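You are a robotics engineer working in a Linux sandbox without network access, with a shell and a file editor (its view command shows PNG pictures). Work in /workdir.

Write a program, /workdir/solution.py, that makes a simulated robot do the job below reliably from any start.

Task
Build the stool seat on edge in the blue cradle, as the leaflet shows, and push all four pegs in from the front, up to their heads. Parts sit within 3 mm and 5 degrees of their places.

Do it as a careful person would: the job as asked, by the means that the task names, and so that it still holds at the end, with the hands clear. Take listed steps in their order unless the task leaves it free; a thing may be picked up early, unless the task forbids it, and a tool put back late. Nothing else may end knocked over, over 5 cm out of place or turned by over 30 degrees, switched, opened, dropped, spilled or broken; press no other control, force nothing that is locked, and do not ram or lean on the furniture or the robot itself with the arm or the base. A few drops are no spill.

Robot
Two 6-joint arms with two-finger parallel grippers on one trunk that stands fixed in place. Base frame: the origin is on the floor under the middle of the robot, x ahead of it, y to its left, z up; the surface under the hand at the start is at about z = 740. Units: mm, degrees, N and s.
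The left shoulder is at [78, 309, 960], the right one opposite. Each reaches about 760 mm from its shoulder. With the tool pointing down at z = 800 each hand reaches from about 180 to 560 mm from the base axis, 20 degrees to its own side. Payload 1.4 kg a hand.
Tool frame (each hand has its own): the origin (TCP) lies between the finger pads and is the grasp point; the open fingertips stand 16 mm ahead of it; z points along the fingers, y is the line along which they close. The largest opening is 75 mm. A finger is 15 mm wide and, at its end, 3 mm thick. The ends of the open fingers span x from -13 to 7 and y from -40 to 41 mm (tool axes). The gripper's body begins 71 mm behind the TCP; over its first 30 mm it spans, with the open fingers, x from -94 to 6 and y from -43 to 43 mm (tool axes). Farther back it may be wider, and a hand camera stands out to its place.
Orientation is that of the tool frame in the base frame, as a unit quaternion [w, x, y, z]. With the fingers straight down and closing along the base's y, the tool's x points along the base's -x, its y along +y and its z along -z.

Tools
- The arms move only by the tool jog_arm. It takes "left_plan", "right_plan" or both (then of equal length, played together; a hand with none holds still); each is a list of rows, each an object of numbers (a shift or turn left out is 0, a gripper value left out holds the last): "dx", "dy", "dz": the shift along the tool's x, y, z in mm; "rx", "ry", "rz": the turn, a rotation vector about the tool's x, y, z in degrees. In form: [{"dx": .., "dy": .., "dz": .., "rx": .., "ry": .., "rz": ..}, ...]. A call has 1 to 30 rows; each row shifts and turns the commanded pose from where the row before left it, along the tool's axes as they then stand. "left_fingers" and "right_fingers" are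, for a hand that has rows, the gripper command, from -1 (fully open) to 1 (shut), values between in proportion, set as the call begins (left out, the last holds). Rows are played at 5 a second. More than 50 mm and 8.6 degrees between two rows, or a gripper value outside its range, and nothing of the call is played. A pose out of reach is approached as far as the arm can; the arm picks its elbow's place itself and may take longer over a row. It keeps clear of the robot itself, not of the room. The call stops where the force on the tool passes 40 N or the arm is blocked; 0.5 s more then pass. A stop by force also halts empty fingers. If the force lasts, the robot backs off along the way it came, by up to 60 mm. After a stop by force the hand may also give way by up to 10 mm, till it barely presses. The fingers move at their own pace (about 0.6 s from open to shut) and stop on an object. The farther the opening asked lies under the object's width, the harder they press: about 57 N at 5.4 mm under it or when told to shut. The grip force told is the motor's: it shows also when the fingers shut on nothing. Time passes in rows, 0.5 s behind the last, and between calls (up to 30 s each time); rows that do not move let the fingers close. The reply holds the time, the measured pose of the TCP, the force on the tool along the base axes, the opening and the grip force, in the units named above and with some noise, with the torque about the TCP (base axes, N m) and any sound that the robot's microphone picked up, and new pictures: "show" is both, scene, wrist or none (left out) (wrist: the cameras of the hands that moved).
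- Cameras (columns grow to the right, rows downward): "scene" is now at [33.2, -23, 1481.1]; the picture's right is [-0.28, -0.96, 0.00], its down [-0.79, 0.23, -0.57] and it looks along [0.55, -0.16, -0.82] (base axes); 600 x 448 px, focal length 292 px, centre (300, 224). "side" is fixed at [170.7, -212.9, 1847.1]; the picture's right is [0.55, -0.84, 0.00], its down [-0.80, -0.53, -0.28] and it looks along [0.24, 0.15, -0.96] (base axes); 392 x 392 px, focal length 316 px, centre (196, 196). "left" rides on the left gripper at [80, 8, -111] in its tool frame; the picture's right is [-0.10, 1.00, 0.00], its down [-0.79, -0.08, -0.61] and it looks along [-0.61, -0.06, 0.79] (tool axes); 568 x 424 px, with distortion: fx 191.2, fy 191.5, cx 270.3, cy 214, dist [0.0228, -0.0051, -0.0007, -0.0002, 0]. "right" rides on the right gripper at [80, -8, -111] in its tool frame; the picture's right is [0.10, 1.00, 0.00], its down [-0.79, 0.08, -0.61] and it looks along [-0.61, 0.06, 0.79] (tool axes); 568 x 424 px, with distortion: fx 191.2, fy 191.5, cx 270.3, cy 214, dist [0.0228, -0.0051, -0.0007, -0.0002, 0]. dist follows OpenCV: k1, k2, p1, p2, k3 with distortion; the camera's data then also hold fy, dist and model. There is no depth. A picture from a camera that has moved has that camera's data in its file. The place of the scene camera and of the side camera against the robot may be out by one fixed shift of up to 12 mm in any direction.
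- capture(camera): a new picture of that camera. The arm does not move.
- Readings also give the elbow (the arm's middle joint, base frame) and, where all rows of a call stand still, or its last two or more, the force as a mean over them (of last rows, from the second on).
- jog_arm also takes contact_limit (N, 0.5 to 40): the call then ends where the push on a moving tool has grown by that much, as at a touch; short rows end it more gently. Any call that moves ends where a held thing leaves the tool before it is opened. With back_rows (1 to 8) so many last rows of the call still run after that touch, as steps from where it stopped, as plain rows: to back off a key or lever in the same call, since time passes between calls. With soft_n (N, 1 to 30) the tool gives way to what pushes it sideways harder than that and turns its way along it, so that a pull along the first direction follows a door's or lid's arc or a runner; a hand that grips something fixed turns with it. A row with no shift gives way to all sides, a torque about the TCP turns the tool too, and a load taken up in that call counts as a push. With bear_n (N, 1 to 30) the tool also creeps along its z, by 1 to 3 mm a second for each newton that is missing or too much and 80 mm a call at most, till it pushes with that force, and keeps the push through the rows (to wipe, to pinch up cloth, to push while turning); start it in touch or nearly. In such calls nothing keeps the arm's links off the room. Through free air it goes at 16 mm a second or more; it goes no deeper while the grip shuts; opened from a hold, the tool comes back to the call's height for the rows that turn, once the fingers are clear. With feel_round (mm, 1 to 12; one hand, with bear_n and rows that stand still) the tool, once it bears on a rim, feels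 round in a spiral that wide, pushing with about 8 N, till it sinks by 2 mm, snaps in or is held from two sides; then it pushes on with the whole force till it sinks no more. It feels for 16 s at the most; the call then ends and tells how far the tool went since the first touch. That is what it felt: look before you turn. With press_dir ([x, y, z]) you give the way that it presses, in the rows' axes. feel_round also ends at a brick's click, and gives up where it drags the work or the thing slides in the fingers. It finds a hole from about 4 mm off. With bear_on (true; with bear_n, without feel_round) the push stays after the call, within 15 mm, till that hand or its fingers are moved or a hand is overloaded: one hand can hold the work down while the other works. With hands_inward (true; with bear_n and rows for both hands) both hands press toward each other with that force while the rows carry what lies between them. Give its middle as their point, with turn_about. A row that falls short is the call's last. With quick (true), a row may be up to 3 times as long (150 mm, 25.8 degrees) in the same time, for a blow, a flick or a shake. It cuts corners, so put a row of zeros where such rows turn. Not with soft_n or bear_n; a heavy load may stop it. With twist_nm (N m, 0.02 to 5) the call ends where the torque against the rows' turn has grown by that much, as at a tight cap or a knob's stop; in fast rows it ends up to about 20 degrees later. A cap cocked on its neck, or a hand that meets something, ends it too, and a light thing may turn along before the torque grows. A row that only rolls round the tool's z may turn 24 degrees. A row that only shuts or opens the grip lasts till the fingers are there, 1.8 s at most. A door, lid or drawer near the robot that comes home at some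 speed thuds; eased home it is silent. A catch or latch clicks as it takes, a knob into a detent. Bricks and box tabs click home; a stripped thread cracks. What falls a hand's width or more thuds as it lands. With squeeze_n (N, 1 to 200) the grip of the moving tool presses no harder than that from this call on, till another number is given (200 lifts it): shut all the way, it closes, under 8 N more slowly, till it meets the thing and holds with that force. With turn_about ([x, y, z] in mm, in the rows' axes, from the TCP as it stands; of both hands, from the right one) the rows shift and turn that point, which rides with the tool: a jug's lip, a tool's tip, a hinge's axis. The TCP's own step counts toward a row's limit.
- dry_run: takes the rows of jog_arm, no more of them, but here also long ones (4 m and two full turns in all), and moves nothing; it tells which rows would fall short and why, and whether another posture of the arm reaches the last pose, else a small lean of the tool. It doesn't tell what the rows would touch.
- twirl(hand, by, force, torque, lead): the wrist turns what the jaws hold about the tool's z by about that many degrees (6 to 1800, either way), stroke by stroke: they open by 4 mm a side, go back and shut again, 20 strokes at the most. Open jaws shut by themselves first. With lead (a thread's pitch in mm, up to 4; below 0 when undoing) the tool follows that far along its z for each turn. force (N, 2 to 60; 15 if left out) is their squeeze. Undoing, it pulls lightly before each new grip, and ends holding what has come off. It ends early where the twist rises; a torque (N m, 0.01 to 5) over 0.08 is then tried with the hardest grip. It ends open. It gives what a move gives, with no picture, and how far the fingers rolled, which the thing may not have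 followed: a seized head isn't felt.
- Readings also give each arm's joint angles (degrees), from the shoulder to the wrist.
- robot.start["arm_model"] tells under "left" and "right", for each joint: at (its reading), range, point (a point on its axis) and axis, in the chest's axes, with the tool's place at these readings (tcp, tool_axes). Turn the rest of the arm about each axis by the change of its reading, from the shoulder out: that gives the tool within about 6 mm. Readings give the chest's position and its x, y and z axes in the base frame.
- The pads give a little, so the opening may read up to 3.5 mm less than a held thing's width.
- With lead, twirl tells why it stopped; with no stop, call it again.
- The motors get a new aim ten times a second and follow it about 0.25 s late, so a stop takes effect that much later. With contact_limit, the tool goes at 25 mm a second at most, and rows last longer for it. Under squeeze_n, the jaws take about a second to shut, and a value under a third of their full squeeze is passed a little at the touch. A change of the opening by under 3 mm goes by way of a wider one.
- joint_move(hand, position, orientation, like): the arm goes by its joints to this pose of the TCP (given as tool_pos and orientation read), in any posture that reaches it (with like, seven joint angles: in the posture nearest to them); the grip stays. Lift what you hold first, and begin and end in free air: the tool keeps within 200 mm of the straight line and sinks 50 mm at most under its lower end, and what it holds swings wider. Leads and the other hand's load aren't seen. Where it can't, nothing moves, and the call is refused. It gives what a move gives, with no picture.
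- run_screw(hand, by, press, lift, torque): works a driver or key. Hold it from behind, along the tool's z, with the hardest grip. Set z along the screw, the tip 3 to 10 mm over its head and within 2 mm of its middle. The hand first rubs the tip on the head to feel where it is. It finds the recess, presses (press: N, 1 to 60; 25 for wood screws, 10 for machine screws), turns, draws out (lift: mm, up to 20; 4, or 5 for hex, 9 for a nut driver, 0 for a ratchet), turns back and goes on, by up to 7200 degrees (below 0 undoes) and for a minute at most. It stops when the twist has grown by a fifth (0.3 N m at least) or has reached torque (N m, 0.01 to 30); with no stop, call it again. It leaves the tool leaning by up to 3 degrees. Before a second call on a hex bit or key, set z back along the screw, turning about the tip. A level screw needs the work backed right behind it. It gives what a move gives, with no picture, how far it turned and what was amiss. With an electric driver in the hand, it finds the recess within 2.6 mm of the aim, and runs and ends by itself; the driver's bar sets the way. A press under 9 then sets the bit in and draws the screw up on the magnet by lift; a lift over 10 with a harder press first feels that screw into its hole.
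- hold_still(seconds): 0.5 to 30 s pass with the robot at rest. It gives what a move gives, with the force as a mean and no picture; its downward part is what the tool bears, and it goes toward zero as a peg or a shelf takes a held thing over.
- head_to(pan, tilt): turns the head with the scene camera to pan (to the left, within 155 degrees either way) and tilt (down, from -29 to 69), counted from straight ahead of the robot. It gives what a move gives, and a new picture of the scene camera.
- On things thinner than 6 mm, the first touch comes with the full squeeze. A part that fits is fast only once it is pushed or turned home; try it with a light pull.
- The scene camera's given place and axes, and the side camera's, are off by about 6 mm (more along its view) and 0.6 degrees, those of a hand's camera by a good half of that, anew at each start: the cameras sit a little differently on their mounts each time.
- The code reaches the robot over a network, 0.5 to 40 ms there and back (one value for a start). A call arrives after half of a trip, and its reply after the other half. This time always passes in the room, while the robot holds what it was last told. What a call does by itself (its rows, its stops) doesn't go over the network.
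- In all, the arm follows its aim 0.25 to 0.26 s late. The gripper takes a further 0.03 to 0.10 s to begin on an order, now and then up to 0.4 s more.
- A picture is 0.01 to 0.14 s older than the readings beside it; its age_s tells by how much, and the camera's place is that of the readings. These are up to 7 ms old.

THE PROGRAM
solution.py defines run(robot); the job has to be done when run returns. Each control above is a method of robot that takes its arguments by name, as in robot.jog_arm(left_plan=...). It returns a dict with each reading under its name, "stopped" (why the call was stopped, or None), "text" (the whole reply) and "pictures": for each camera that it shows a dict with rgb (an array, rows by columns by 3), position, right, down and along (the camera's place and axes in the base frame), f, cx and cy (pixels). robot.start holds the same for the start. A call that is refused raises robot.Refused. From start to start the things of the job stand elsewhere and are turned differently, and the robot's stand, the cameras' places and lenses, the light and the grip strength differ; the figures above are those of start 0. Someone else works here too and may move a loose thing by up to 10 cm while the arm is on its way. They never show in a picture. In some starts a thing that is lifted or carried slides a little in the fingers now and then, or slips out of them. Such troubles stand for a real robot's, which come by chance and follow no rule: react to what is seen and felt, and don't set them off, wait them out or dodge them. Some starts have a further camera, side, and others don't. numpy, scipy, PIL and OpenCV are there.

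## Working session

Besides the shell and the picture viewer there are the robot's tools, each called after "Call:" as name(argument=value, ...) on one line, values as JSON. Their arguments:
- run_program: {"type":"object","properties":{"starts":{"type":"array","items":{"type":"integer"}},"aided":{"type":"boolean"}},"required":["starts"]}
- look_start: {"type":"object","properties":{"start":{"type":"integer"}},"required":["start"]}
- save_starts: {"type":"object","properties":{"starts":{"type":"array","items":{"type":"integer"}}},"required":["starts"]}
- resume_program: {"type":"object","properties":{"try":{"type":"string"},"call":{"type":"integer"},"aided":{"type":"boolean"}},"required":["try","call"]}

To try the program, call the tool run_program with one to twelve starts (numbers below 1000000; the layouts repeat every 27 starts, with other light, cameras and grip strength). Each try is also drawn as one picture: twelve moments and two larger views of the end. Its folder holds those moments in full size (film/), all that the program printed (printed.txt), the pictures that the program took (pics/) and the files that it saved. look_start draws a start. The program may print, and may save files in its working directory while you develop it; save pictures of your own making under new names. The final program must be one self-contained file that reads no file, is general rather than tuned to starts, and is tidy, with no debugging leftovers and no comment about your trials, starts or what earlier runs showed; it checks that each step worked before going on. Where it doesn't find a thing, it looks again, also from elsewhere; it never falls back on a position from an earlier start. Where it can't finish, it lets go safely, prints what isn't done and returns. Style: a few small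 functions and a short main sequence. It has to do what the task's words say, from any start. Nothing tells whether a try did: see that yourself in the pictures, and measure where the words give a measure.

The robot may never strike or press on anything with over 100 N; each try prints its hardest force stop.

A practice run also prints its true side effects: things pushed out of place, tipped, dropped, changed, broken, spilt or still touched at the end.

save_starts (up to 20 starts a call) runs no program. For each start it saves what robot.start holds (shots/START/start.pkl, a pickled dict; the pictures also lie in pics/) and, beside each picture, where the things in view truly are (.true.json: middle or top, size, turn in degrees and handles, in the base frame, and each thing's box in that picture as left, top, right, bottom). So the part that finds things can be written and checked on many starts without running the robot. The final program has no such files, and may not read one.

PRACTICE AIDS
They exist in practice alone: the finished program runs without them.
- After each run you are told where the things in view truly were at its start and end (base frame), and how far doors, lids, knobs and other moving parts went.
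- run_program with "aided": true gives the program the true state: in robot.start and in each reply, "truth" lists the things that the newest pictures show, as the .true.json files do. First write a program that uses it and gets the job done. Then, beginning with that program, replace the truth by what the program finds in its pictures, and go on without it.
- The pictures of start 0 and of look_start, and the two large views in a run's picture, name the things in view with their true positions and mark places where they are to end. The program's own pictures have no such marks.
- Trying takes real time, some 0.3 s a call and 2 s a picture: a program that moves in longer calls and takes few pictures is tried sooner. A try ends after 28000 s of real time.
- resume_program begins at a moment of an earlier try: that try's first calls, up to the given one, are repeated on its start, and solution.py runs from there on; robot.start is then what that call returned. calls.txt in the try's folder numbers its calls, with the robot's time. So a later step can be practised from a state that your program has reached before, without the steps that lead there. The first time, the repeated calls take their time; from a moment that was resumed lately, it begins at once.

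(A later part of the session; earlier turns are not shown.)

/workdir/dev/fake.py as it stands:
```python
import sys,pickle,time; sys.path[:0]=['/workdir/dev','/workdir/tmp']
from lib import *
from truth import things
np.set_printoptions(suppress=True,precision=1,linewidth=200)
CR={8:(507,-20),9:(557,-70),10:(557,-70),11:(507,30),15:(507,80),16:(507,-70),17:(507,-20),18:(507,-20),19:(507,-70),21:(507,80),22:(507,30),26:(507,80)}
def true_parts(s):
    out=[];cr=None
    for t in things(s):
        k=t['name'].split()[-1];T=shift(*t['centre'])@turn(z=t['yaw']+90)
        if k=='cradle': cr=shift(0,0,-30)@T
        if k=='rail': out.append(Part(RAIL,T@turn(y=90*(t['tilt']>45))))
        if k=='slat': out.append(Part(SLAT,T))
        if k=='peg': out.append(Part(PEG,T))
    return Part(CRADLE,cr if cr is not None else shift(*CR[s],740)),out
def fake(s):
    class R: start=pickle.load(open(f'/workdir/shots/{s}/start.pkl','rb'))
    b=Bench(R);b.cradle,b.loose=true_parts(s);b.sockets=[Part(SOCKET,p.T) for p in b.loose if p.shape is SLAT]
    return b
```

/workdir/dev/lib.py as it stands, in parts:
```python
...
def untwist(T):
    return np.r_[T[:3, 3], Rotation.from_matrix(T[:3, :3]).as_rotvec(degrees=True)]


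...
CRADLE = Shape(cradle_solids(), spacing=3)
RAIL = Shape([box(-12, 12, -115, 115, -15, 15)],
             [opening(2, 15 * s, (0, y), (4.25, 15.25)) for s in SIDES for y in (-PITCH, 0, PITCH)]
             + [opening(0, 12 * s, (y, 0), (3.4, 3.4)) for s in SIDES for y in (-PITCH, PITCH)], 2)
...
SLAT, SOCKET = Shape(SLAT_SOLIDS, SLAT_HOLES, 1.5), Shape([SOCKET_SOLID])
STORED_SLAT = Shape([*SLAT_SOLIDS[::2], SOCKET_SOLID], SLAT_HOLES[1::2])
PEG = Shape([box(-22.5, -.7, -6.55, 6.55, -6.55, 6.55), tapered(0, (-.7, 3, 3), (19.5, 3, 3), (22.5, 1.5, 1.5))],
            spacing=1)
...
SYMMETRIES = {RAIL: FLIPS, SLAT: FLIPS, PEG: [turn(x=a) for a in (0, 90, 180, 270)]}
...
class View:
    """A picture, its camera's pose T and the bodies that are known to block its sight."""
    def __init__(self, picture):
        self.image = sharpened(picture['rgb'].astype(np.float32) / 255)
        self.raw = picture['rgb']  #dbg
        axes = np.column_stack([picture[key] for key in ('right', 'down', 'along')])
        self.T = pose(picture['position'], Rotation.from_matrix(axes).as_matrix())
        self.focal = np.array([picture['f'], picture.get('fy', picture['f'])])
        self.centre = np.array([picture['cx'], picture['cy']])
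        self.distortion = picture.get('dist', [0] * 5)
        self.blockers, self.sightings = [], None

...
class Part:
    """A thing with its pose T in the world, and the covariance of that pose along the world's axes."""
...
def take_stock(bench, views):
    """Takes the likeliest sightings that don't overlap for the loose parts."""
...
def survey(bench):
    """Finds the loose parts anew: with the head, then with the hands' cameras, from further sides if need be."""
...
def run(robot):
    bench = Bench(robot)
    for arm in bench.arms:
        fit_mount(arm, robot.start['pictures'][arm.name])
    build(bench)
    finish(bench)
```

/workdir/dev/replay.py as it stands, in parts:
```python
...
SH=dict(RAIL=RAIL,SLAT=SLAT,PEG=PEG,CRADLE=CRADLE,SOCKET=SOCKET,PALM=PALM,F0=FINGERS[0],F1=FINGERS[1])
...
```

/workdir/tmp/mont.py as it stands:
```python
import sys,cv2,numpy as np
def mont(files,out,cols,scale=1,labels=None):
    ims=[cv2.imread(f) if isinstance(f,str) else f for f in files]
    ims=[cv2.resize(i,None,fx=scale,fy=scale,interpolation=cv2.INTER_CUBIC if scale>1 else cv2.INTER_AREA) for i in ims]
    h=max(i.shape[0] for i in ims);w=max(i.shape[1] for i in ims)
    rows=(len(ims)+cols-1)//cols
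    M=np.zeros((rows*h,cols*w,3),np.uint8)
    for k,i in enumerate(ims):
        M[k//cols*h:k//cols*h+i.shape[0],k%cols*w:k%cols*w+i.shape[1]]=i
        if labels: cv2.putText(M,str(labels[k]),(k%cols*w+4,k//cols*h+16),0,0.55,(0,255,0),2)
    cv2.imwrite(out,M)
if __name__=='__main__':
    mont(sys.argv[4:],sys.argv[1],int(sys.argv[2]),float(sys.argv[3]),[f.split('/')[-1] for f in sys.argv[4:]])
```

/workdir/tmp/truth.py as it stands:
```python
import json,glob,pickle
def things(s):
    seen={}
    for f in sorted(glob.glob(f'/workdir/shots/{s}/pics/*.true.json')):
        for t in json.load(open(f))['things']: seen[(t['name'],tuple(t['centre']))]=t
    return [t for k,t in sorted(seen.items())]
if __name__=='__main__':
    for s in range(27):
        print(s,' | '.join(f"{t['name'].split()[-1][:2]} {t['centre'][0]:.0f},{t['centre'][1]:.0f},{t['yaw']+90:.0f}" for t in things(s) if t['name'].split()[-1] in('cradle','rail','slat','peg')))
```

Call:
run_program(starts=[39,41,42,43,44,45,47,48,50,51,53,56], aided=true)

```text
start 39: the program ran to its end; ended at 103 s after 28 calls; force stops 0; side effects: none; picture: runs/031_start39/film.png
truly, at the start (base frame, mm): seat slat middle [459.0, 341.0, 859.0], turned -98.0 degrees; seat slat middle [539.0, 330.0, 859.0], turned -98.0 degrees; seat slat middle [618.0, 320.0, 859.0], turned -98.0 degrees; mortised rail middle [521.0, -333.0, 764.0], turned -13.0 degrees; square peg middle [475.0, 228.0, 756.0], turned -98.0 degrees; square peg middle [429.0, -218.0, 756.0], turned -92.0 degrees; mortised rail middle [555.0, -498.0, 755.0], turned 9.0 degrees; square peg middle [574.0, 214.0, 756.0], turned -98.0 degrees; square peg middle [529.0, -222.0, 756.0], turned -92.0 degrees; parts board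 middle [476.0, -285.0, 744.0], turned -92.0 degrees; parts board middle [533.0, 285.0, 759.0], turned -98.0 degrees
truly, at the end (base frame, mm): seat slat middle [459.0, 341.0, 859.0], turned -98.0 degrees; seat slat middle [539.0, 330.0, 859.0], turned -98.0 degrees; seat slat middle [618.0, 320.0, 859.0], turned -98.0 degrees; mortised rail middle [521.0, -333.0, 764.0], turned -13.0 degrees; square peg middle [475.0, 228.0, 756.0], turned -98.0 degrees; square peg middle [429.0, -218.0, 756.0], turned -92.0 degrees; mortised rail middle [555.0, -498.0, 755.0], turned 9.0 degrees; square peg middle [574.0, 214.0, 756.0], turned -98.0 degrees; square peg middle [529.0, -222.0, 756.0], turned -92.0 degrees; parts board middle [476.0, -285.0, 744.0], turned -92.0 degrees; seat cradle middle [507.0, -20.0, 770.0], turned -90.0 degrees; seat leaflet middle [736.0, -67.0, 873.0], turned -91.0 degrees; parts board middle [533.0, 285.0, 759.0], turned -98.0 degrees
1 rsss; 3 pprrsss; 4 pppprrsss; 5 pppprrsss; survey 5 p0.51 p0.58 p0.65 p0.78 r0.58 r0.67 s0.55 s0.57 s0.62

start 41: the program ran to its end; ended at 111 s after 29 calls; force stops 0; side effects: none; picture: runs/031_start41/film.png
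truly, at the start (base frame, mm): seat slat middle [420.0, 298.0, 859.0], turned -99.0 degrees; seat slat middle [499.0, 285.0, 859.0], turned -99.0 degrees; seat slat middle [578.0, 273.0, 859.0], turned -99.0 degrees; mortised rail middle [424.0, -463.0, 764.0], turned -13.0 degrees; square peg middle [433.0, 184.0, 756.0], turned -99.0 degrees; square peg middle [448.0, -322.0, 756.0], turned -103.0 degrees; mortised rail middle [424.0, -277.0, 764.0], turned -16.0 degrees; square peg middle [532.0, 169.0, 756.0], turned -99.0 degrees; square peg middle [545.0, -345.0, 756.0], turned -103.0 degrees; seat cradle middle [507.0, -70.0, 770.0], turned -90.0 degrees; parts board middle [492.0, 241.0, 759.0], turned -99.0 degrees; parts board middle [481.0, -396.0, 744.0], turned -103.0 degrees
truly, at the end (base frame, mm): seat slat middle [420.0, 298.0, 859.0], turned -99.0 degrees; seat slat middle [499.0, 285.0, 859.0], turned -99.0 degrees; seat slat middle [578.0, 273.0, 859.0], turned -99.0 degrees; mortised rail middle [424.0, -463.0, 764.0], turned -13.0 degrees; square peg middle [433.0, 184.0, 756.0], turned -99.0 degrees; square peg middle [448.0, -322.0, 756.0], turned -103.0 degrees; mortised rail middle [424.0, -277.0, 764.0], turned -16.0 degrees; square peg middle [532.0, 169.0, 756.0], turned -99.0 degrees; square peg middle [545.0, -345.0, 756.0], turned -103.0 degrees; seat cradle middle [507.0, -70.0, 770.0], turned -90.0 degrees; parts board middle [481.0, -396.0, 744.0], turned -103.0 degrees; seat leaflet middle [786.0, -125.0, 873.0], turned -86.0 degrees; parts board middle [492.0, 241.0, 759.0], turned -99.0 degrees
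1 rrsss; 3 pprrsss; 4 ppprrsss; 5 pppprrsss; survey 5 p0.37 p0.43 p0.59 p0.66 r0.69 r0.79 s0.58 s0.64 s0.70

start 42: the program ran to its end; ended at 108 s after 30 calls; force stops 0; side effects: none; picture: runs/031_start42/film.png
truly, at the start (base frame, mm): seat slat middle [424.0, 406.0, 859.0], turned -90.0 degrees; seat slat middle [504.0, 405.0, 859.0], turned -90.0 degrees; seat slat middle [584.0, 405.0, 859.0], turned -90.0 degrees; mortised rail middle [497.0, -232.0, 764.0], turned -19.0 degrees; square peg middle [454.0, 296.0, 756.0], turned -90.0 degrees; square peg middle [472.0, -150.0, 756.0], turned -109.0 degrees; mortised rail middle [563.0, -388.0, 752.0], turned 2.0 degrees; square peg middle [554.0, 295.0, 756.0], turned -90.0 degrees; square peg middle [567.0, -182.0, 756.0], turned -109.0 degrees; parts board middle [498.0, -227.0, 744.0], turned -109.0 degrees; parts board middle [504.0, 360.0, 759.0], turned -90.0 degrees
truly, at the end (base frame, mm): seat slat middle [424.0, 406.0, 859.0], turned -90.0 degrees; seat slat middle [504.0, 405.0, 859.0], turned -90.0 degrees; seat slat middle [584.0, 405.0, 859.0], turned -90.0 degrees; mortised rail middle [497.0, -232.0, 764.0], turned -19.0 degrees; square peg middle [454.0, 296.0, 756.0], turned -90.0 degrees; square peg middle [472.0, -150.0, 756.0], turned -109.0 degrees; mortised rail middle [563.0, -388.0, 752.0], turned 2.0 degrees; square peg middle [554.0, 295.0, 756.0], turned -90.0 degrees; square peg middle [567.0, -182.0, 756.0], turned -109.0 degrees; parts board middle [498.0, -227.0, 744.0], turned -109.0 degrees; seat cradle middle [507.0, 80.0, 770.0], turned -90.0 degrees; parts board middle [504.0, 360.0, 759.0], turned -90.0 degrees; seat leaflet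 middle [779.0, 94.0, 873.0], turned -88.0 degrees
1 rrsss; 3 pppprrsss; 4 pppprrsss; 5 pppprrsss; survey 5 p0.47 p0.53 p0.64 p0.70 r0.59 r0.84 s0.56 s0.59 s0.63

start 43: the program ran to its end; ended at 104 s after 28 calls; force stops 0; side effects: none; picture: runs/031_start43/film.png
truly, at the start (base frame, mm): seat slat middle [391.0, 277.0, 859.0], turned -86.0 degrees; seat slat middle [471.0, 283.0, 859.0], turned -86.0 degrees; seat slat middle [551.0, 289.0, 859.0], turned -86.0 degrees; mortised rail middle [594.0, -362.0, 764.0], turned -14.0 degrees; square peg middle [429.0, 170.0, 756.0], turned -86.0 degrees; square peg middle [460.0, -294.0, 756.0], turned -90.0 degrees; mortised rail middle [430.0, -450.0, 764.0], turned -178.0 degrees; square peg middle [529.0, 177.0, 756.0], turned -86.0 degrees; square peg middle [560.0, -294.0, 756.0], turned -90.0 degrees; parts board middle [474.0, 238.0, 759.0], turned -86.0 degrees; parts board middle [509.0, -359.0, 744.0], turned -90.0 degrees
truly, at the end (base frame, mm): seat slat middle [391.0, 277.0, 859.0], turned -86.0 degrees; seat slat middle [471.0, 283.0, 859.0], turned -86.0 degrees; seat slat middle [551.0, 289.0, 859.0], turned -86.0 degrees; mortised rail middle [594.0, -362.0, 764.0], turned -14.0 degrees; square peg middle [429.0, 170.0, 756.0], turned -86.0 degrees; square peg middle [460.0, -294.0, 756.0], turned -90.0 degrees; mortised rail middle [430.0, -450.0, 764.0], turned -178.0 degrees; square peg middle [529.0, 177.0, 756.0], turned -86.0 degrees; square peg middle [560.0, -294.0, 756.0], turned -90.0 degrees; parts board middle [509.0, -359.0, 744.0], turned -90.0 degrees; seat cradle middle [507.0, -70.0, 770.0], turned -90.0 degrees; parts board middle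 [474.0, 238.0, 759.0], turned -86.0 degrees; seat leaflet middle [768.0, -92.0, 873.0], turned -88.0 degrees
1 rrsss; 3 ppprrsss; 4 ppprrsss; 5 ppprrsss; survey 5 p0.45 p0.50 p0.58 r0.71 r0.79 s0.47 s0.60 s0.62

start 44: the program ran to its end; ended at 105 s after 28 calls; force stops 0; side effects: none; picture: runs/031_start44/film.png
truly, at the start (base frame, mm): seat slat middle [415.0, 298.0, 859.0], turned -75.0 degrees; seat slat middle [492.0, 318.0, 859.0], turned -75.0 degrees; seat slat middle [569.0, 339.0, 859.0], turned -75.0 degrees; mortised rail middle [452.0, -277.0, 764.0], turned -173.0 degrees; square peg middle [473.0, 199.0, 756.0], turned -75.0 degrees; square peg middle [457.0, -225.0, 756.0], turned -91.0 degrees; mortised rail middle [545.0, -405.0, 763.0], turned -31.0 degrees; square peg middle [569.0, 225.0, 756.0], turned -75.0 degrees; square peg middle [557.0, -228.0, 756.0], turned -91.0 degrees; parts board middle [505.0, -292.0, 744.0], turned -91.0 degrees; parts board middle [504.0, 275.0, 759.0], turned -75.0 degrees
truly, at the end (base frame, mm): seat slat middle [415.0, 298.0, 859.0], turned -75.0 degrees; seat slat middle [492.0, 318.0, 859.0], turned -75.0 degrees; seat slat middle [569.0, 339.0, 859.0], turned -75.0 degrees; mortised rail middle [452.0, -277.0, 764.0], turned -173.0 degrees; square peg middle [473.0, 199.0, 756.0], turned -75.0 degrees; square peg middle [457.0, -225.0, 756.0], turned -91.0 degrees; mortised rail middle [545.0, -405.0, 763.0], turned -31.0 degrees; square peg middle [569.0, 225.0, 756.0], turned -75.0 degrees; square peg middle [557.0, -228.0, 756.0], turned -91.0 degrees; seat cradle middle [507.0, -20.0, 770.0], turned -90.0 degrees; parts board middle [505.0, -292.0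, 744.0], turned -91.0 degrees; seat leaflet middle [774.0, -18.0, 873.0], turned -90.0 degrees; parts board middle [504.0, 275.0, 759.0], turned -75.0 degrees
1 rrsss; 3 ppprrsss; 4 ppprrsss; 5 pppprrsss; survey 5 p0.37 p0.44 p0.45 p0.58 r0.69 r0.75 s0.57 s0.58 s0.67

start 45: the program ran to its end; ended at 107 s after 28 calls; force stops 0; side effects: none; picture: runs/031_start45/film.png
truly, at the start (base frame, mm): seat slat middle [430.0, 323.0, 859.0], turned -100.0 degrees; seat slat middle [509.0, 309.0, 859.0], turned -100.0 degrees; seat slat middle [587.0, 294.0, 859.0], turned -100.0 degrees; mortised rail middle [521.0, -300.0, 764.0], turned 1.0 degrees; square peg middle [440.0, 209.0, 756.0], turned -100.0 degrees; square peg middle [471.0, -231.0, 756.0], turned -89.0 degrees; mortised rail middle [506.0, -437.0, 762.0], turned -64.0 degrees; square peg middle [538.0, 191.0, 756.0], turned -100.0 degrees; square peg middle [571.0, -230.0, 756.0], turned -89.0 degrees; parts board middle [521.0, -295.0, 744.0], turned -89.0 degrees; parts board middle [501.0, 264.0, 759.0], turned -100.0 degrees
truly, at the end (base frame, mm): seat slat middle [430.0, 323.0, 859.0], turned -100.0 degrees; seat slat middle [509.0, 309.0, 859.0], turned -100.0 degrees; seat slat middle [587.0, 294.0, 859.0], turned -100.0 degrees; mortised rail middle [521.0, -300.0, 764.0], turned 1.0 degrees; square peg middle [440.0, 209.0, 756.0], turned -100.0 degrees; square peg middle [471.0, -231.0, 756.0], turned -89.0 degrees; mortised rail middle [506.0, -437.0, 762.0], turned -64.0 degrees; square peg middle [538.0, 191.0, 756.0], turned -100.0 degrees; square peg middle [571.0, -230.0, 756.0], turned -89.0 degrees; parts board middle [521.0, -295.0,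 744.0], turned -89.0 degrees; seat cradle middle [507.0, -20.0, 770.0], turned -90.0 degrees; parts board middle [501.0, 264.0, 759.0], turned -100.0 degrees; seat leaflet middle [778.0, -29.0, 873.0], turned -91.0 degrees
1 rrsss; 3 pppprrsss; 4 pppprrsss; 5 pppprrsss; survey 5 p0.44 p0.45 p0.48 p0.68 r0.68 r0.88 s0.58 s0.62 s0.63

start 47: the program ran to its end; ended at 105 s after 28 calls; force stops 0; side effects: none; picture: runs/031_start47/film.png
truly, at the start (base frame, mm): seat slat middle [427.0, 336.0, 859.0], turned -99.0 degrees; seat slat middle [507.0, 324.0, 859.0], turned -99.0 degrees; seat slat middle [586.0, 312.0, 859.0], turned -99.0 degrees; mortised rail middle [383.0, -270.0, 764.0], turned 93.0 degrees; square peg middle [441.0, 223.0, 756.0], turned -99.0 degrees; square peg middle [462.0, -230.0, 756.0], turned -89.0 degrees; mortised rail middle [480.0, -461.0, 755.0], turned 26.0 degrees; square peg middle [540.0, 208.0, 756.0], turned -99.0 degrees; square peg middle [562.0, -228.0, 756.0], turned -89.0 degrees; parts board middle [513.0, -294.0, 744.0], turned -89.0 degrees; parts board middle [500.0, 280.0, 759.0], turned -99.0 degrees
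truly, at the end (base frame, mm): seat slat middle [427.0, 336.0, 859.0], turned -99.0 degrees; seat slat middle [507.0, 324.0, 859.0], turned -99.0 degrees; seat slat middle [586.0, 312.0, 859.0], turned -99.0 degrees; mortised rail middle [383.0, -270.0, 764.0], turned 93.0 degrees; square peg middle [441.0, 223.0, 756.0], turned -99.0 degrees; square peg middle [462.0, -230.0, 756.0], turned -89.0 degrees; mortised rail middle [480.0, -461.0, 755.0], turned 26.0 degrees; square peg middle [540.0, 208.0, 756.0], turned -99.0 degrees; square peg middle [562.0, -228.0, 756.0], turned -89.0 degrees; parts board middle [513.0, -294.0, 744.0], turned -89.0 degrees; seat cradle middle [507.0, -20.0, 770.0], turned -90.0 degrees; parts board middle [500.0, 280.0, 759.0], turned -99.0 degrees; seat leaflet middle [782.0, -19.0, 873.0], turned -88.0 degrees
1 rrsss; 3 pppprrsss; 4 pppprrsss; 5 pppprrsss; survey 5 p0.51 p0.58 p0.62 p0.78 r0.41 r0.68 s0.57 s0.64 s0.66

start 48: the program ran to its end; ended at 117 s after 30 calls; force stops 0; side effects: none; picture: runs/031_start48/film.png
truly, at the start (base frame, mm): seat slat middle [388.0, 399.0, 859.0], turned -81.0 degrees; seat slat middle [468.0, 411.0, 859.0], turned -81.0 degrees; seat slat middle [547.0, 423.0, 859.0], turned -81.0 degrees; mortised rail middle [521.0, -254.0, 764.0], turned -16.0 degrees; square peg middle [435.0, 295.0, 756.0], turned -81.0 degrees; square peg middle [492.0, -173.0, 756.0], turned -106.0 degrees; mortised rail middle [451.0, -302.0, 764.0], turned -21.0 degrees; square peg middle [534.0, 310.0, 756.0], turned -81.0 degrees; square peg middle [588.0, -200.0, 756.0], turned -106.0 degrees; parts board middle [474.0, 367.0, 759.0], turned -81.0 degrees; seat cradle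 middle [507.0, 80.0, 770.0], turned -90.0 degrees; parts board middle [522.0, -249.0, 744.0], turned -106.0 degrees
truly, at the end (base frame, mm): seat slat middle [388.0, 399.0, 859.0], turned -81.0 degrees; seat slat middle [468.0, 411.0, 859.0], turned -81.0 degrees; seat slat middle [547.0, 423.0, 859.0], turned -81.0 degrees; mortised rail middle [521.0, -254.0, 764.0], turned -16.0 degrees; square peg middle [435.0, 295.0, 756.0], turned -81.0 degrees; square peg middle [492.0, -173.0, 756.0], turned -106.0 degrees; mortised rail middle [451.0, -302.0, 764.0], turned -21.0 degrees; square peg middle [534.0, 310.0, 756.0], turned -81.0 degrees; square peg middle [588.0, -200.0, 756.0], turned -106.0 degrees; seat cradle middle [507.0, 80.0, 770.0], turned -90.0 degrees; parts board middle [522.0, -249.0, 744.0], turned -106.0 degrees; parts board middle [474.0, 367.0, 759.0], turned -81.0 degrees; seat leaflet middle [747.0, 124.0, 873.0], turned -87.0 degrees
1 rrsss; 3 pppprrsss; 4 pppprrsss; 5 pppprrsss; survey 5 p0.50 p0.51 p0.57 p0.70 r0.61 r0.71 s0.60 s0.68 s0.70

start 50: the program ran to its end; ended at 111 s after 29 calls; force stops 0; side effects: none; picture: runs/031_start50/film.png
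truly, at the start (base frame, mm): seat slat middle [435.0, 323.0, 859.0], turned -79.0 degrees; seat slat middle [514.0, 338.0, 859.0], turned -79.0 degrees; seat slat middle [592.0, 354.0, 859.0], turned -79.0 degrees; mortised rail middle [509.0, -340.0, 764.0], turned -11.0 degrees; square peg middle [487.0, 221.0, 756.0], turned -79.0 degrees; square peg middle [474.0, -261.0, 756.0], turned -101.0 degrees; mortised rail middle [433.0, -385.0, 764.0], turned -18.0 degrees; square peg middle [585.0, 240.0, 756.0], turned -79.0 degrees; square peg middle [572.0, -281.0, 756.0], turned -101.0 degrees; seat cradle middle [507.0, -20.0, 770.0], turned -90.0 degrees; parts board middle [510.0, -335.0, 744.0], turned -101.0 degrees; parts board middle [523.0, 294.0, 759.0], turned -79.0 degrees
truly, at the end (base frame, mm): seat slat middle [435.0, 323.0, 859.0], turned -79.0 degrees; seat slat middle [514.0, 338.0, 859.0], turned -79.0 degrees; seat slat middle [592.0, 354.0, 859.0], turned -79.0 degrees; mortised rail middle [509.0, -340.0, 764.0], turned -11.0 degrees; square peg middle [487.0, 221.0, 756.0], turned -79.0 degrees; square peg middle [474.0, -261.0, 756.0], turned -101.0 degrees; mortised rail middle [433.0, -385.0, 764.0], turned -18.0 degrees; square peg middle [585.0, 240.0, 756.0], turned -79.0 degrees; square peg middle [572.0, -281.0, 756.0], turned -101.0 degrees; parts board middle [510.0, -335.0, 744.0], turned -101.0 degrees; seat cradle middle [507.0, -20.0, 770.0], turned -90.0 degrees; parts board middle [523.0, 294.0, 759.0], turned -79.0 degrees
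1 rrsss; 3 ppprrsss; 4 pppprrsss; 5 pppprrsss; survey 5 p0.34 p0.42 p0.45 p0.45 r0.77 r0.84 s0.56 s0.62 s0.67

start 51: the program ran to its end; ended at 107 s after 29 calls; force stops 0; side effects: none; picture: runs/031_start51/film.png
truly, at the start (base frame, mm): seat slat middle [401.0, 310.0, 859.0], turned -76.0 degrees; seat slat middle [478.0, 330.0, 859.0], turned -76.0 degrees; seat slat middle [556.0, 350.0, 859.0], turned -76.0 degrees; mortised rail middle [482.0, -342.0, 764.0], turned -3.0 degrees; square peg middle [458.0, 211.0, 756.0], turned -76.0 degrees; square peg middle [436.0, -270.0, 756.0], turned -93.0 degrees; mortised rail middle [466.0, -437.0, 764.0], turned 161.0 degrees; square peg middle [555.0, 236.0, 756.0], turned -76.0 degrees; square peg middle [536.0, -275.0, 756.0], turned -93.0 degrees; seat cradle middle [507.0, -20.0, 770.0], turned -90.0 degrees; parts board middle [482.0, -337.0, 744.0], turned -93.0 degrees; parts board middle [489.0, 286.0, 759.0], turned -76.0 degrees
truly, at the end (base frame, mm): seat slat middle [401.0, 310.0, 859.0], turned -76.0 degrees; seat slat middle [478.0, 330.0, 859.0], turned -76.0 degrees; seat slat middle [556.0, 350.0, 859.0], turned -76.0 degrees; mortised rail middle [482.0, -342.0, 764.0], turned -3.0 degrees; square peg middle [458.0, 211.0, 756.0], turned -76.0 degrees; square peg middle [436.0, -270.0, 756.0], turned -93.0 degrees; mortised rail middle [466.0, -437.0, 764.0], turned 161.0 degrees; square peg middle [555.0, 236.0, 756.0], turned -76.0 degrees; square peg middle [536.0, -275.0, 756.0], turned -93.0 degrees; seat cradle middle [507.0, -20.0, 770.0], turned -90.0 degrees; parts board middle [482.0, -337.0, 744.0], turned -93.0 degrees; parts board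 middle [489.0, 286.0, 759.0], turned -76.0 degrees; seat leaflet middle [768.0, -13.0, 873.0], turned -89.0 degrees
1 rrsss; 3 pppprrsss; 4 pppprrsss; 5 pppprrsss; survey 5 p0.57 p0.59 p0.73 p0.81 r0.64 r0.77 s0.42 s0.44 s0.77

start 53: the program ran to its end; ended at 114 s after 30 calls; force stops 0; side effects: none; picture: runs/031_start53/film.png
truly, at the start (base frame, mm): seat slat middle [395.0, 414.0, 859.0], turned -89.0 degrees; seat slat middle [475.0, 416.0, 859.0], turned -89.0 degrees; seat slat middle [555.0, 418.0, 859.0], turned -89.0 degrees; mortised rail middle [507.0, -200.0, 764.0], turned 0.0 degrees; square peg middle [428.0, 305.0, 756.0], turned -89.0 degrees; square peg middle [458.0, -130.0, 756.0], turned -90.0 degrees; mortised rail middle [561.0, -391.0, 755.0], turned 169.0 degrees; square peg middle [528.0, 307.0, 756.0], turned -89.0 degrees; square peg middle [558.0, -130.0, 756.0], turned -90.0 degrees; parts board middle [476.0, 371.0, 759.0], turned -89.0 degrees; parts board middle [507.0, -195.0, 744.0], turned -90.0 degrees
truly, at the end (base frame, mm): seat slat middle [395.0, 414.0, 859.0], turned -89.0 degrees; seat slat middle [475.0, 416.0, 859.0], turned -89.0 degrees; seat slat middle [555.0, 418.0, 859.0], turned -89.0 degrees; mortised rail middle [507.0, -200.0, 764.0], turned 0.0 degrees; square peg middle [428.0, 305.0, 756.0], turned -89.0 degrees; square peg middle [458.0, -130.0, 756.0], turned -90.0 degrees; mortised rail middle [561.0, -391.0, 755.0], turned 169.0 degrees; square peg middle [528.0, 307.0, 756.0], turned -89.0 degrees; square peg middle [558.0, -130.0, 756.0], turned -90.0 degrees; parts board middle [507.0, -195.0, 744.0], turned -90.0 degrees; seat cradle middle [507.0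, 80.0, 770.0], turned -90.0 degrees; parts board middle [476.0, 371.0, 759.0], turned -89.0 degrees
1 rrsss; 3 pprrsss; 4 ppprrsss; 5 pppprrsss; survey 5 p0.41 p0.42 p0.45 p0.70 r0.64 r0.83 s0.54 s0.60 s0.65

start 56: the program ran to its end; ended at 103 s after 28 calls; force stops 0; side effects: none; picture: runs/031_start56/film.png
truly, at the start (base frame, mm): seat slat middle [420.0, 247.0, 859.0], turned -91.0 degrees; seat slat middle [500.0, 246.0, 859.0], turned -91.0 degrees; seat slat middle [580.0, 245.0, 859.0], turned -91.0 degrees; mortised rail middle [367.0, -116.0, 755.0], turned 103.0 degrees; square peg middle [449.0, 136.0, 756.0], turned -91.0 degrees; square peg middle [472.0, -328.0, 756.0], turned -87.0 degrees; mortised rail middle [469.0, -506.0, 762.0], turned -168.0 degrees; square peg middle [549.0, 135.0, 756.0], turned -91.0 degrees; square peg middle [572.0, -324.0, 756.0], turned -87.0 degrees; parts board middle [524.0, -391.0, 744.0], turned -87.0 degrees; parts board middle [500.0, 201.0, 759.0], turned -91.0 degrees
truly, at the end (base frame, mm): seat slat middle [420.0, 247.0, 859.0], turned -91.0 degrees; seat slat middle [500.0, 246.0, 859.0], turned -91.0 degrees; seat slat middle [580.0, 245.0, 859.0], turned -91.0 degrees; mortised rail middle [367.0, -116.0, 755.0], turned 103.0 degrees; square peg middle [449.0, 136.0, 756.0], turned -91.0 degrees; square peg middle [472.0, -328.0, 756.0], turned -87.0 degrees; mortised rail middle [469.0, -506.0, 762.0], turned -168.0 degrees; square peg middle [549.0, 135.0, 756.0], turned -91.0 degrees; square peg middle [572.0, -324.0, 756.0], turned -87.0 degrees; parts board middle [524.0, -391.0, 744.0], turned -87.0 degrees; seat cradle middle [507.0, -120.0,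 770.0], turned -90.0 degrees; seat leaflet middle [780.0, -98.0, 873.0], turned -91.0 degrees; parts board middle [500.0, 201.0, 759.0], turned -91.0 degrees
1 rrsss; 3 pppprrsss; 4 pppprrsss; 5 pppprrsss; survey 5 p0.54 p0.59 p0.62 p0.73 r0.53 r0.89 s0.60 s0.63 s0.66
```

```bash
cd /workdir; export OMP_NUM_THREADS=1 OPENBLAS_NUM_THREADS=1; cat > tmp/sv.py <<'E'
import sys,pickle,time,glob; sys.path[:0]=['/workdir/dev','/workdir/tmp']
import lib
from lib import *
from fake import true_parts,fake
from replay import draw,SH,loadall
from mont import mont
np.set_printoptions(suppress=True,precision=2,linewidth=200)
lib.note=lambda *a:None;lib.log=lambda *a:None
SH['STORED']=STORED_SLAT;NM={id(v):k for k,v in SH.items()}
SETS=[f'031_start{s}' for s in (39,41,42,43,44,45,47,48,50,51,53,56)]+[f'030_start{s}' for s in (27,31,33,36)]+[d.split('/')[-1] for d in sorted(glob.glob('/workdir/runs/032_start*'))]
def load(run):
    d=pickle.load(open(f'/workdir/runs/{run}/survey.pkl','rb'));s=int(run.split('start')[1])%27
    b=fake(s);true=b.loose;b.loose=[];b.sockets=[];b.cradle=Part(CRADLE,d['cradle']);views=[]
    for r in d['views']:
        T=r['T'];v=View(dict(rgb=r['rgb'],position=T[:3,3],right=T[:3,0],down=T[:3,1],along=T[:3,2],f=r['focal'][0],fy=r['focal'][1],cx=r['centre'][0],cy=r['centre'][1],dist=r['dist']))
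        v.blockers=[(SH[n],T) for n,T in r['blockers']];views.append(v)
    return b,true,views
def err(true,kind,T):
    return min((norm(p.T[:3,3]-T[:3,3]),min(norm(untwist(inv(p.T@S)@T)[3:]) for S in SYMMETRIES[kind]),i) for i,p in enumerate(true) if p.shape is kind)
def letter(k): return 'rsp'[[RAIL,SLAT,PEG].index(k)]
def report(b,true):
    out=[];hit=set()
    for p in b.loose:
        e=err(true,p.shape,p.T);ok=e[0]<16 and e[1]<14
        if ok: hit.add(e[2])
        out.append(f"{letter(p.shape) if ok else '!'+letter(p.shape).upper()}{p.score:.2f}/{e[0]:.0f},{e[1]:.0f}")
    return ' '.join(sorted(out))+' MISS '*(len(hit)<len(true))+''.join(letter(p.shape) for i,p in enumerate(true) if i not in hit)
def job(run):
    b,true,views=load(run);out=[run[-2:]]
    for n in (1,3,4,5):
        t=time.time();take_stock(b,views[:n]);out.append(f'\n   {n} {time.time()-t:.0f}s '+report(b,true))
    return ' '.join(out)
if __name__=='__main__':
    from multiprocessing import Pool
    for r in Pool(2).imap(job,SETS): print(r,flush=True)
E
time python3 tmp/sv.py
```

```text
39 
   1 4s r0.60/11,1 s0.54/12,1 s0.54/13,3 s0.58/14,1 MISS rpppp 
   3 13s p0.52/11,1 p0.66/13,0 r0.54/12,2 r0.67/11,1 s0.54/12,1 s0.54/13,3 s0.58/14,1 MISS pp 
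   4 10s p0.51/12,1 p0.52/11,1 p0.66/13,0 p0.78/13,0 r0.54/12,2 r0.67/11,1 s0.54/12,1 s0.54/13,3 s0.58/14,1 
   5 10s p0.51/12,1 p0.57/12,1 p0.66/13,0 p0.78/13,0 r0.54/12,2 r0.67/11,1 s0.54/12,1 s0.54/13,3 s0.58/14,1
41 
   1 4s r0.60/8,1 r0.75/8,1 s0.51/9,2 s0.56/8,2 s0.57/9,4 MISS pppp 
   3 13s p0.40/8,1 p0.49/8,0 r0.69/8,3 r0.75/8,1 s0.53/9,2 s0.56/8,2 s0.57/9,4 MISS pp 
   4 8s p0.36/9,9 p0.42/10,1 p0.49/8,0 r0.69/8,3 r0.75/8,1 s0.53/9,2 s0.58/8,2 s0.64/5,2 MISS p 
   5 9s p0.36/9,9 p0.42/10,1 p0.58/8,0 p0.66/8,0 r0.69/8,3 r0.79/7,3 s0.58/8,2 s0.64/5,2 s0.68/9,2
42 
   1 6s !R0.58/21,2 r0.70/11,2 s0.52/8,6 s0.53/11,4 s0.63/14,1 MISS rpppp 
   3 13s !R0.59/17,1 p0.44/10,2 p0.46/12,2 p0.47/11,1 p0.63/12,2 r0.76/12,2 s0.52/8,6 s0.53/11,4 s0.63/14,1 MISS r 
   4 8s !R0.59/17,1 p0.47/11,1 p0.53/10,2 p0.63/12,2 p0.70/12,1 r0.76/12,2 s0.59/9,4 s0.62/11,3 s0.63/14,1 MISS r 
   5 9s !R0.59/17,1 p0.50/10,1 p0.53/10,2 p0.64/10,1 p0.70/12,1 r0.84/12,2 s0.59/9,4 s0.62/11,3 s0.63/14,1 MISS r
43 
   1 5s !R0.51/17,1 r0.57/15,2 s0.45/10,6 s0.50/14,1 s0.62/11,1 MISS rpppp 
   3 12s !S0.59/19,2 p0.41/12,3 p0.50/11,0 p0.58/14,1 r0.57/12,1 r0.71/12,1 s0.47/12,2 s0.62/11,1 MISS sp 
   4 7s !S0.59/19,2 p0.41/12,3 p0.50/11,0 p0.58/14,1 r0.57/12,1 r0.71/12,1 s0.47/12,2 s0.62/11,1 MISS sp 
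   5 8s !S0.59/19,2 p0.45/13,1 p0.50/11,0 p0.58/14,1 r0.71/12,1 r0.79/12,1 s0.47/12,2 s0.62/11,1 MISS sp
44 
   1 4s r0.54/4,1 r0.57/8,1 s0.41/8,1 s0.44/7,1 s0.61/8,1 MISS pppp 
   3 13s p0.42/12,9 p0.51/10,0 r0.70/7,6 r0.75/8,2 s0.57/6,2 s0.58/5,1 s0.66/10,2 MISS pp 
   4 7s p0.37/9,2 p0.42/12,9 p0.60/10,0 r0.70/7,6 r0.75/8,2 s0.57/6,2 s0.58/5,1 s0.66/10,2 MISS p 
   5 10s p0.44/8,0 p0.45/6,0 p0.50/6,0 p0.60/10,0 r0.70/7,6 r0.75/8,2 s0.57/6,2 s0.58/5,1 s0.66/10,2
45 
   1 4s r0.52/10,1 r0.55/8,2 s0.52/8,7 s0.54/9,5 s0.56/9,3 MISS pppp 
   3 13s p0.42/9,1 p0.45/12,10 p0.46/8,2 p0.68/9,1 r0.62/9,3 r0.63/9,3 s0.55/8,7 s0.59/3,3 s0.62/10,2 
   4 8s p0.42/9,1 p0.45/12,10 p0.46/8,2 p0.68/9,1 r0.62/9,3 r0.63/9,3 s0.58/7,3 s0.62/10,2 s0.62/8,3 
   5 10s p0.45/12,10 p0.46/8,2 p0.46/9,1 p0.68/9,1 r0.63/9,3 r0.88/8,1 s0.58/7,3 s0.62/8,3 s0.63/10,2
47 
   1 5s r0.41/7,1 r0.68/4,1 s0.54/5,2 s0.55/5,1 s0.57/3,1 MISS pppp 
   3 14s p0.40/6,3 p0.60/2,0 p0.62/6,0 p0.64/2,1 r0.47/4,2 r0.68/4,1 s0.54/5,2 s0.55/5,1 s0.57/3,1 
   4 9s p0.52/7,0 p0.60/2,0 p0.62/6,0 p0.64/2,1 r0.47/4,2 r0.68/4,1 s0.57/3,1 s0.65/7,1 s0.66/6,1 
   5 10s p0.52/7,0 p0.60/2,0 p0.62/6,0 p0.78/2,2 r0.47/4,2 r0.68/4,1 s0.57/3,1 s0.65/7,1 s0.66/6,1
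48 
   1 5s r0.63/7,2 r0.66/7,1 s0.44/11,1 s0.50/12,1 s0.60/13,1 MISS pppp 
   3 15s p0.50/5,0 p0.51/10,2 p0.56/7,1 p0.69/10,1 r0.63/7,2 r0.72/5,1 s0.51/11,2 s0.57/10,4 s0.60/13,1 
   4 9s p0.50/5,0 p0.51/10,2 p0.56/7,1 p0.69/10,1 r0.63/7,2 r0.72/5,1 s0.60/13,1 s0.66/12,2 s0.69/11,3 
   5 9s p0.50/5,0 p0.51/10,2 p0.57/6,0 p0.69/10,1 r0.63/7,2 r0.72/5,1 s0.60/13,1 s0.68/11,1 s0.69/11,3
50 
   1 5s r0.59/2,1 r0.60/3,1 s0.47/2,1 s0.49/3,0 s0.61/3,1 MISS pppp 
   3 14s p0.35/3,2 p0.44/3,0 p0.45/2,0 r0.62/4,3 r0.84/6,2 s0.57/3,2 s0.63/5,2 s0.66/6,2 MISS p 
   4 8s p0.35/3,2 p0.42/2,0 p0.44/3,0 p0.48/2,3 r0.62/4,3 r0.84/6,2 s0.57/3,2 s0.63/5,2 s0.66/4,2 
   5 9s p0.42/2,0 p0.42/2,1 p0.46/2,1 p0.48/2,3 r0.77/2,2 r0.84/6,2 s0.57/3,2 s0.63/5,2 s0.66/4,2
51 
   1 5s r0.51/14,1 r0.57/12,1 s0.42/12,6 s0.43/11,1 s0.57/12,2 MISS pppp 
   3 15s p0.46/15,1 p0.58/14,1 p0.60/13,0 p0.81/13,0 r0.64/12,2 r0.79/12,5 s0.42/12,6 s0.43/11,1 s0.57/12,2 
   4 10s p0.57/15,0 p0.60/13,0 p0.73/14,1 p0.81/13,0 r0.64/12,2 r0.79/12,5 s0.42/12,6 s0.43/11,1 s0.57/12,2 
   5 10s p0.57/15,0 p0.60/13,0 p0.73/14,1 p0.81/13,0 r0.64/12,2 r0.79/12,5 s0.42/12,6 s0.43/11,1 s0.57/12,2
53 
   1 5s !R0.58/17,2 r0.64/8,1 s0.54/5,2 s0.54/6,2 s0.60/5,1 MISS rpppp 
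   3 12s p0.38/8,7 p0.70/7,0 r0.64/8,1 r0.84/9,2 s0.54/5,2 s0.54/6,2 s0.60/5,1 MISS pp 
   4 10s p0.38/8,7 p0.42/7,1 p0.70/7,0 r0.64/8,1 r0.84/9,2 s0.54/6,2 s0.60/5,1 s0.67/4,2 MISS p 
   5 9s p0.42/7,1 p0.42/8,1 p0.45/8,0 p0.70/7,0 r0.64/8,1 r0.84/9,2 s0.54/6,2 s0.60/5,1 s0.67/5,2
56 
   1 4s r0.34/5,1 r0.54/9,1 s0.49/7,3 s0.51/6,5 s0.58/7,1 MISS pppp 
   3 15s p0.42/5,2 p0.52/5,0 p0.53/7,2 p0.59/5,0 r0.54/9,1 r0.58/6,4 s0.60/4,2 s0.62/4,2 s0.66/7,2 
   4 9s p0.42/5,2 p0.53/7,2 p0.59/5,0 p0.62/5,0 r0.58/6,4 r0.90/5,1 s0.60/4,2 s0.62/4,2 s0.66/7,2 
   5 10s p0.54/4,1 p0.59/5,0 p0.62/5,0 p0.73/5,0 r0.58/6,5 r0.90/5,1 s0.60/4,2 s0.62/4,2 s0.66/7,2
27 
   1 5s r0.39/7,1 s0.47/7,2 s0.48/9,4 s0.53/7,1 MISS rpppp 
   3 16s p0.44/4,11 p0.45/6,0 p0.50/6,0 p0.60/7,0 r0.63/8,2 r0.71/7,1 s0.47/7,2 s0.53/7,1 s0.68/14,1 
   4 9s p0.50/6,0 p0.60/7,0 p0.61/6,1 p0.68/7,1 r0.63/8,2 r0.71/7,1 s0.47/7,2 s0.53/7,1 s0.68/14,1 
   5 10s p0.50/6,0 p0.60/7,0 p0.61/6,1 p0.68/7,1 r0.63/8,2 r0.71/7,1 s0.53/7,1 s0.65/9,1 s0.68/14,1
31 
   1 5s !R0.51/17,4 r0.68/14,1 s0.56/14,1 s0.58/14,1 s0.67/15,1 MISS rpppp 
   3 14s !R0.51/17,3 p0.40/14,0 p0.46/12,0 p0.46/15,1 p0.49/14,0 r0.77/14,1 s0.56/14,1 s0.58/14,1 s0.68/15,2 MISS r 
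   4 10s !R0.51/17,4 p0.46/12,0 p0.49/14,0 p0.58/12,0 p0.75/14,0 r0.77/14,1 s0.56/14,1 s0.58/14,1 s0.68/15,2 MISS r 
   5 9s !R0.51/17,3 p0.46/12,0 p0.52/14,0 p0.58/12,0 p0.75/14,0 r0.77/14,1 s0.56/15,1 s0.58/14,1 s0.68/15,2 MISS r
33 
   1 6s r0.48/5,3 r0.52/6,4 s0.52/3,5 s0.53/4,1 s0.60/3,1 MISS pppp 
   3 16s p0.53/6,1 p0.66/4,0 p0.68/5,0 r0.82/6,5 r0.84/5,1 s0.54/1,1 s0.64/3,2 s0.67/4,2 MISS p 
   4 9s p0.36/5,1 p0.53/6,1 p0.66/4,0 p0.68/5,0 r0.82/6,5 r0.84/5,1 s0.54/1,1 s0.64/3,2 s0.67/4,2 
   5 10s p0.36/5,1 p0.53/6,1 p0.66/4,0 p0.68/5,0 r0.82/6,5 r0.84/5,1 s0.55/8,1 s0.64/3,2 s0.67/4,2
36 
   1 4s !S0.44/17,7 !S0.46/17,2 r0.42/13,1 r0.45/13,1 s0.49/15,1 MISS sspppp 
   3 15s !S0.44/17,7 !S0.48/17,2 !S0.66/16,2 p0.41/13,1 p0.51/14,0 p0.59/14,0 p0.60/14,1 r0.70/12,1 r0.83/11,1 MISS sss 
   4 8s !P0.76/19,179 !S0.44/17,7 !S0.48/17,2 !S0.66/16,2 p0.41/13,1 p0.60/14,1 p0.63/14,0 r0.70/12,1 r0.83/11,1 MISS sssp 
   5 9s !P0.76/19,179 !S0.44/17,7 !S0.48/17,2 !S0.66/16,2 p0.60/14,1 p0.63/14,0 p0.65/13,0 r0.70/12,1 r0.83/11,1 MISS sssp
real	4m57.050s
user	9m40.764s
sys	0m5.928s
```

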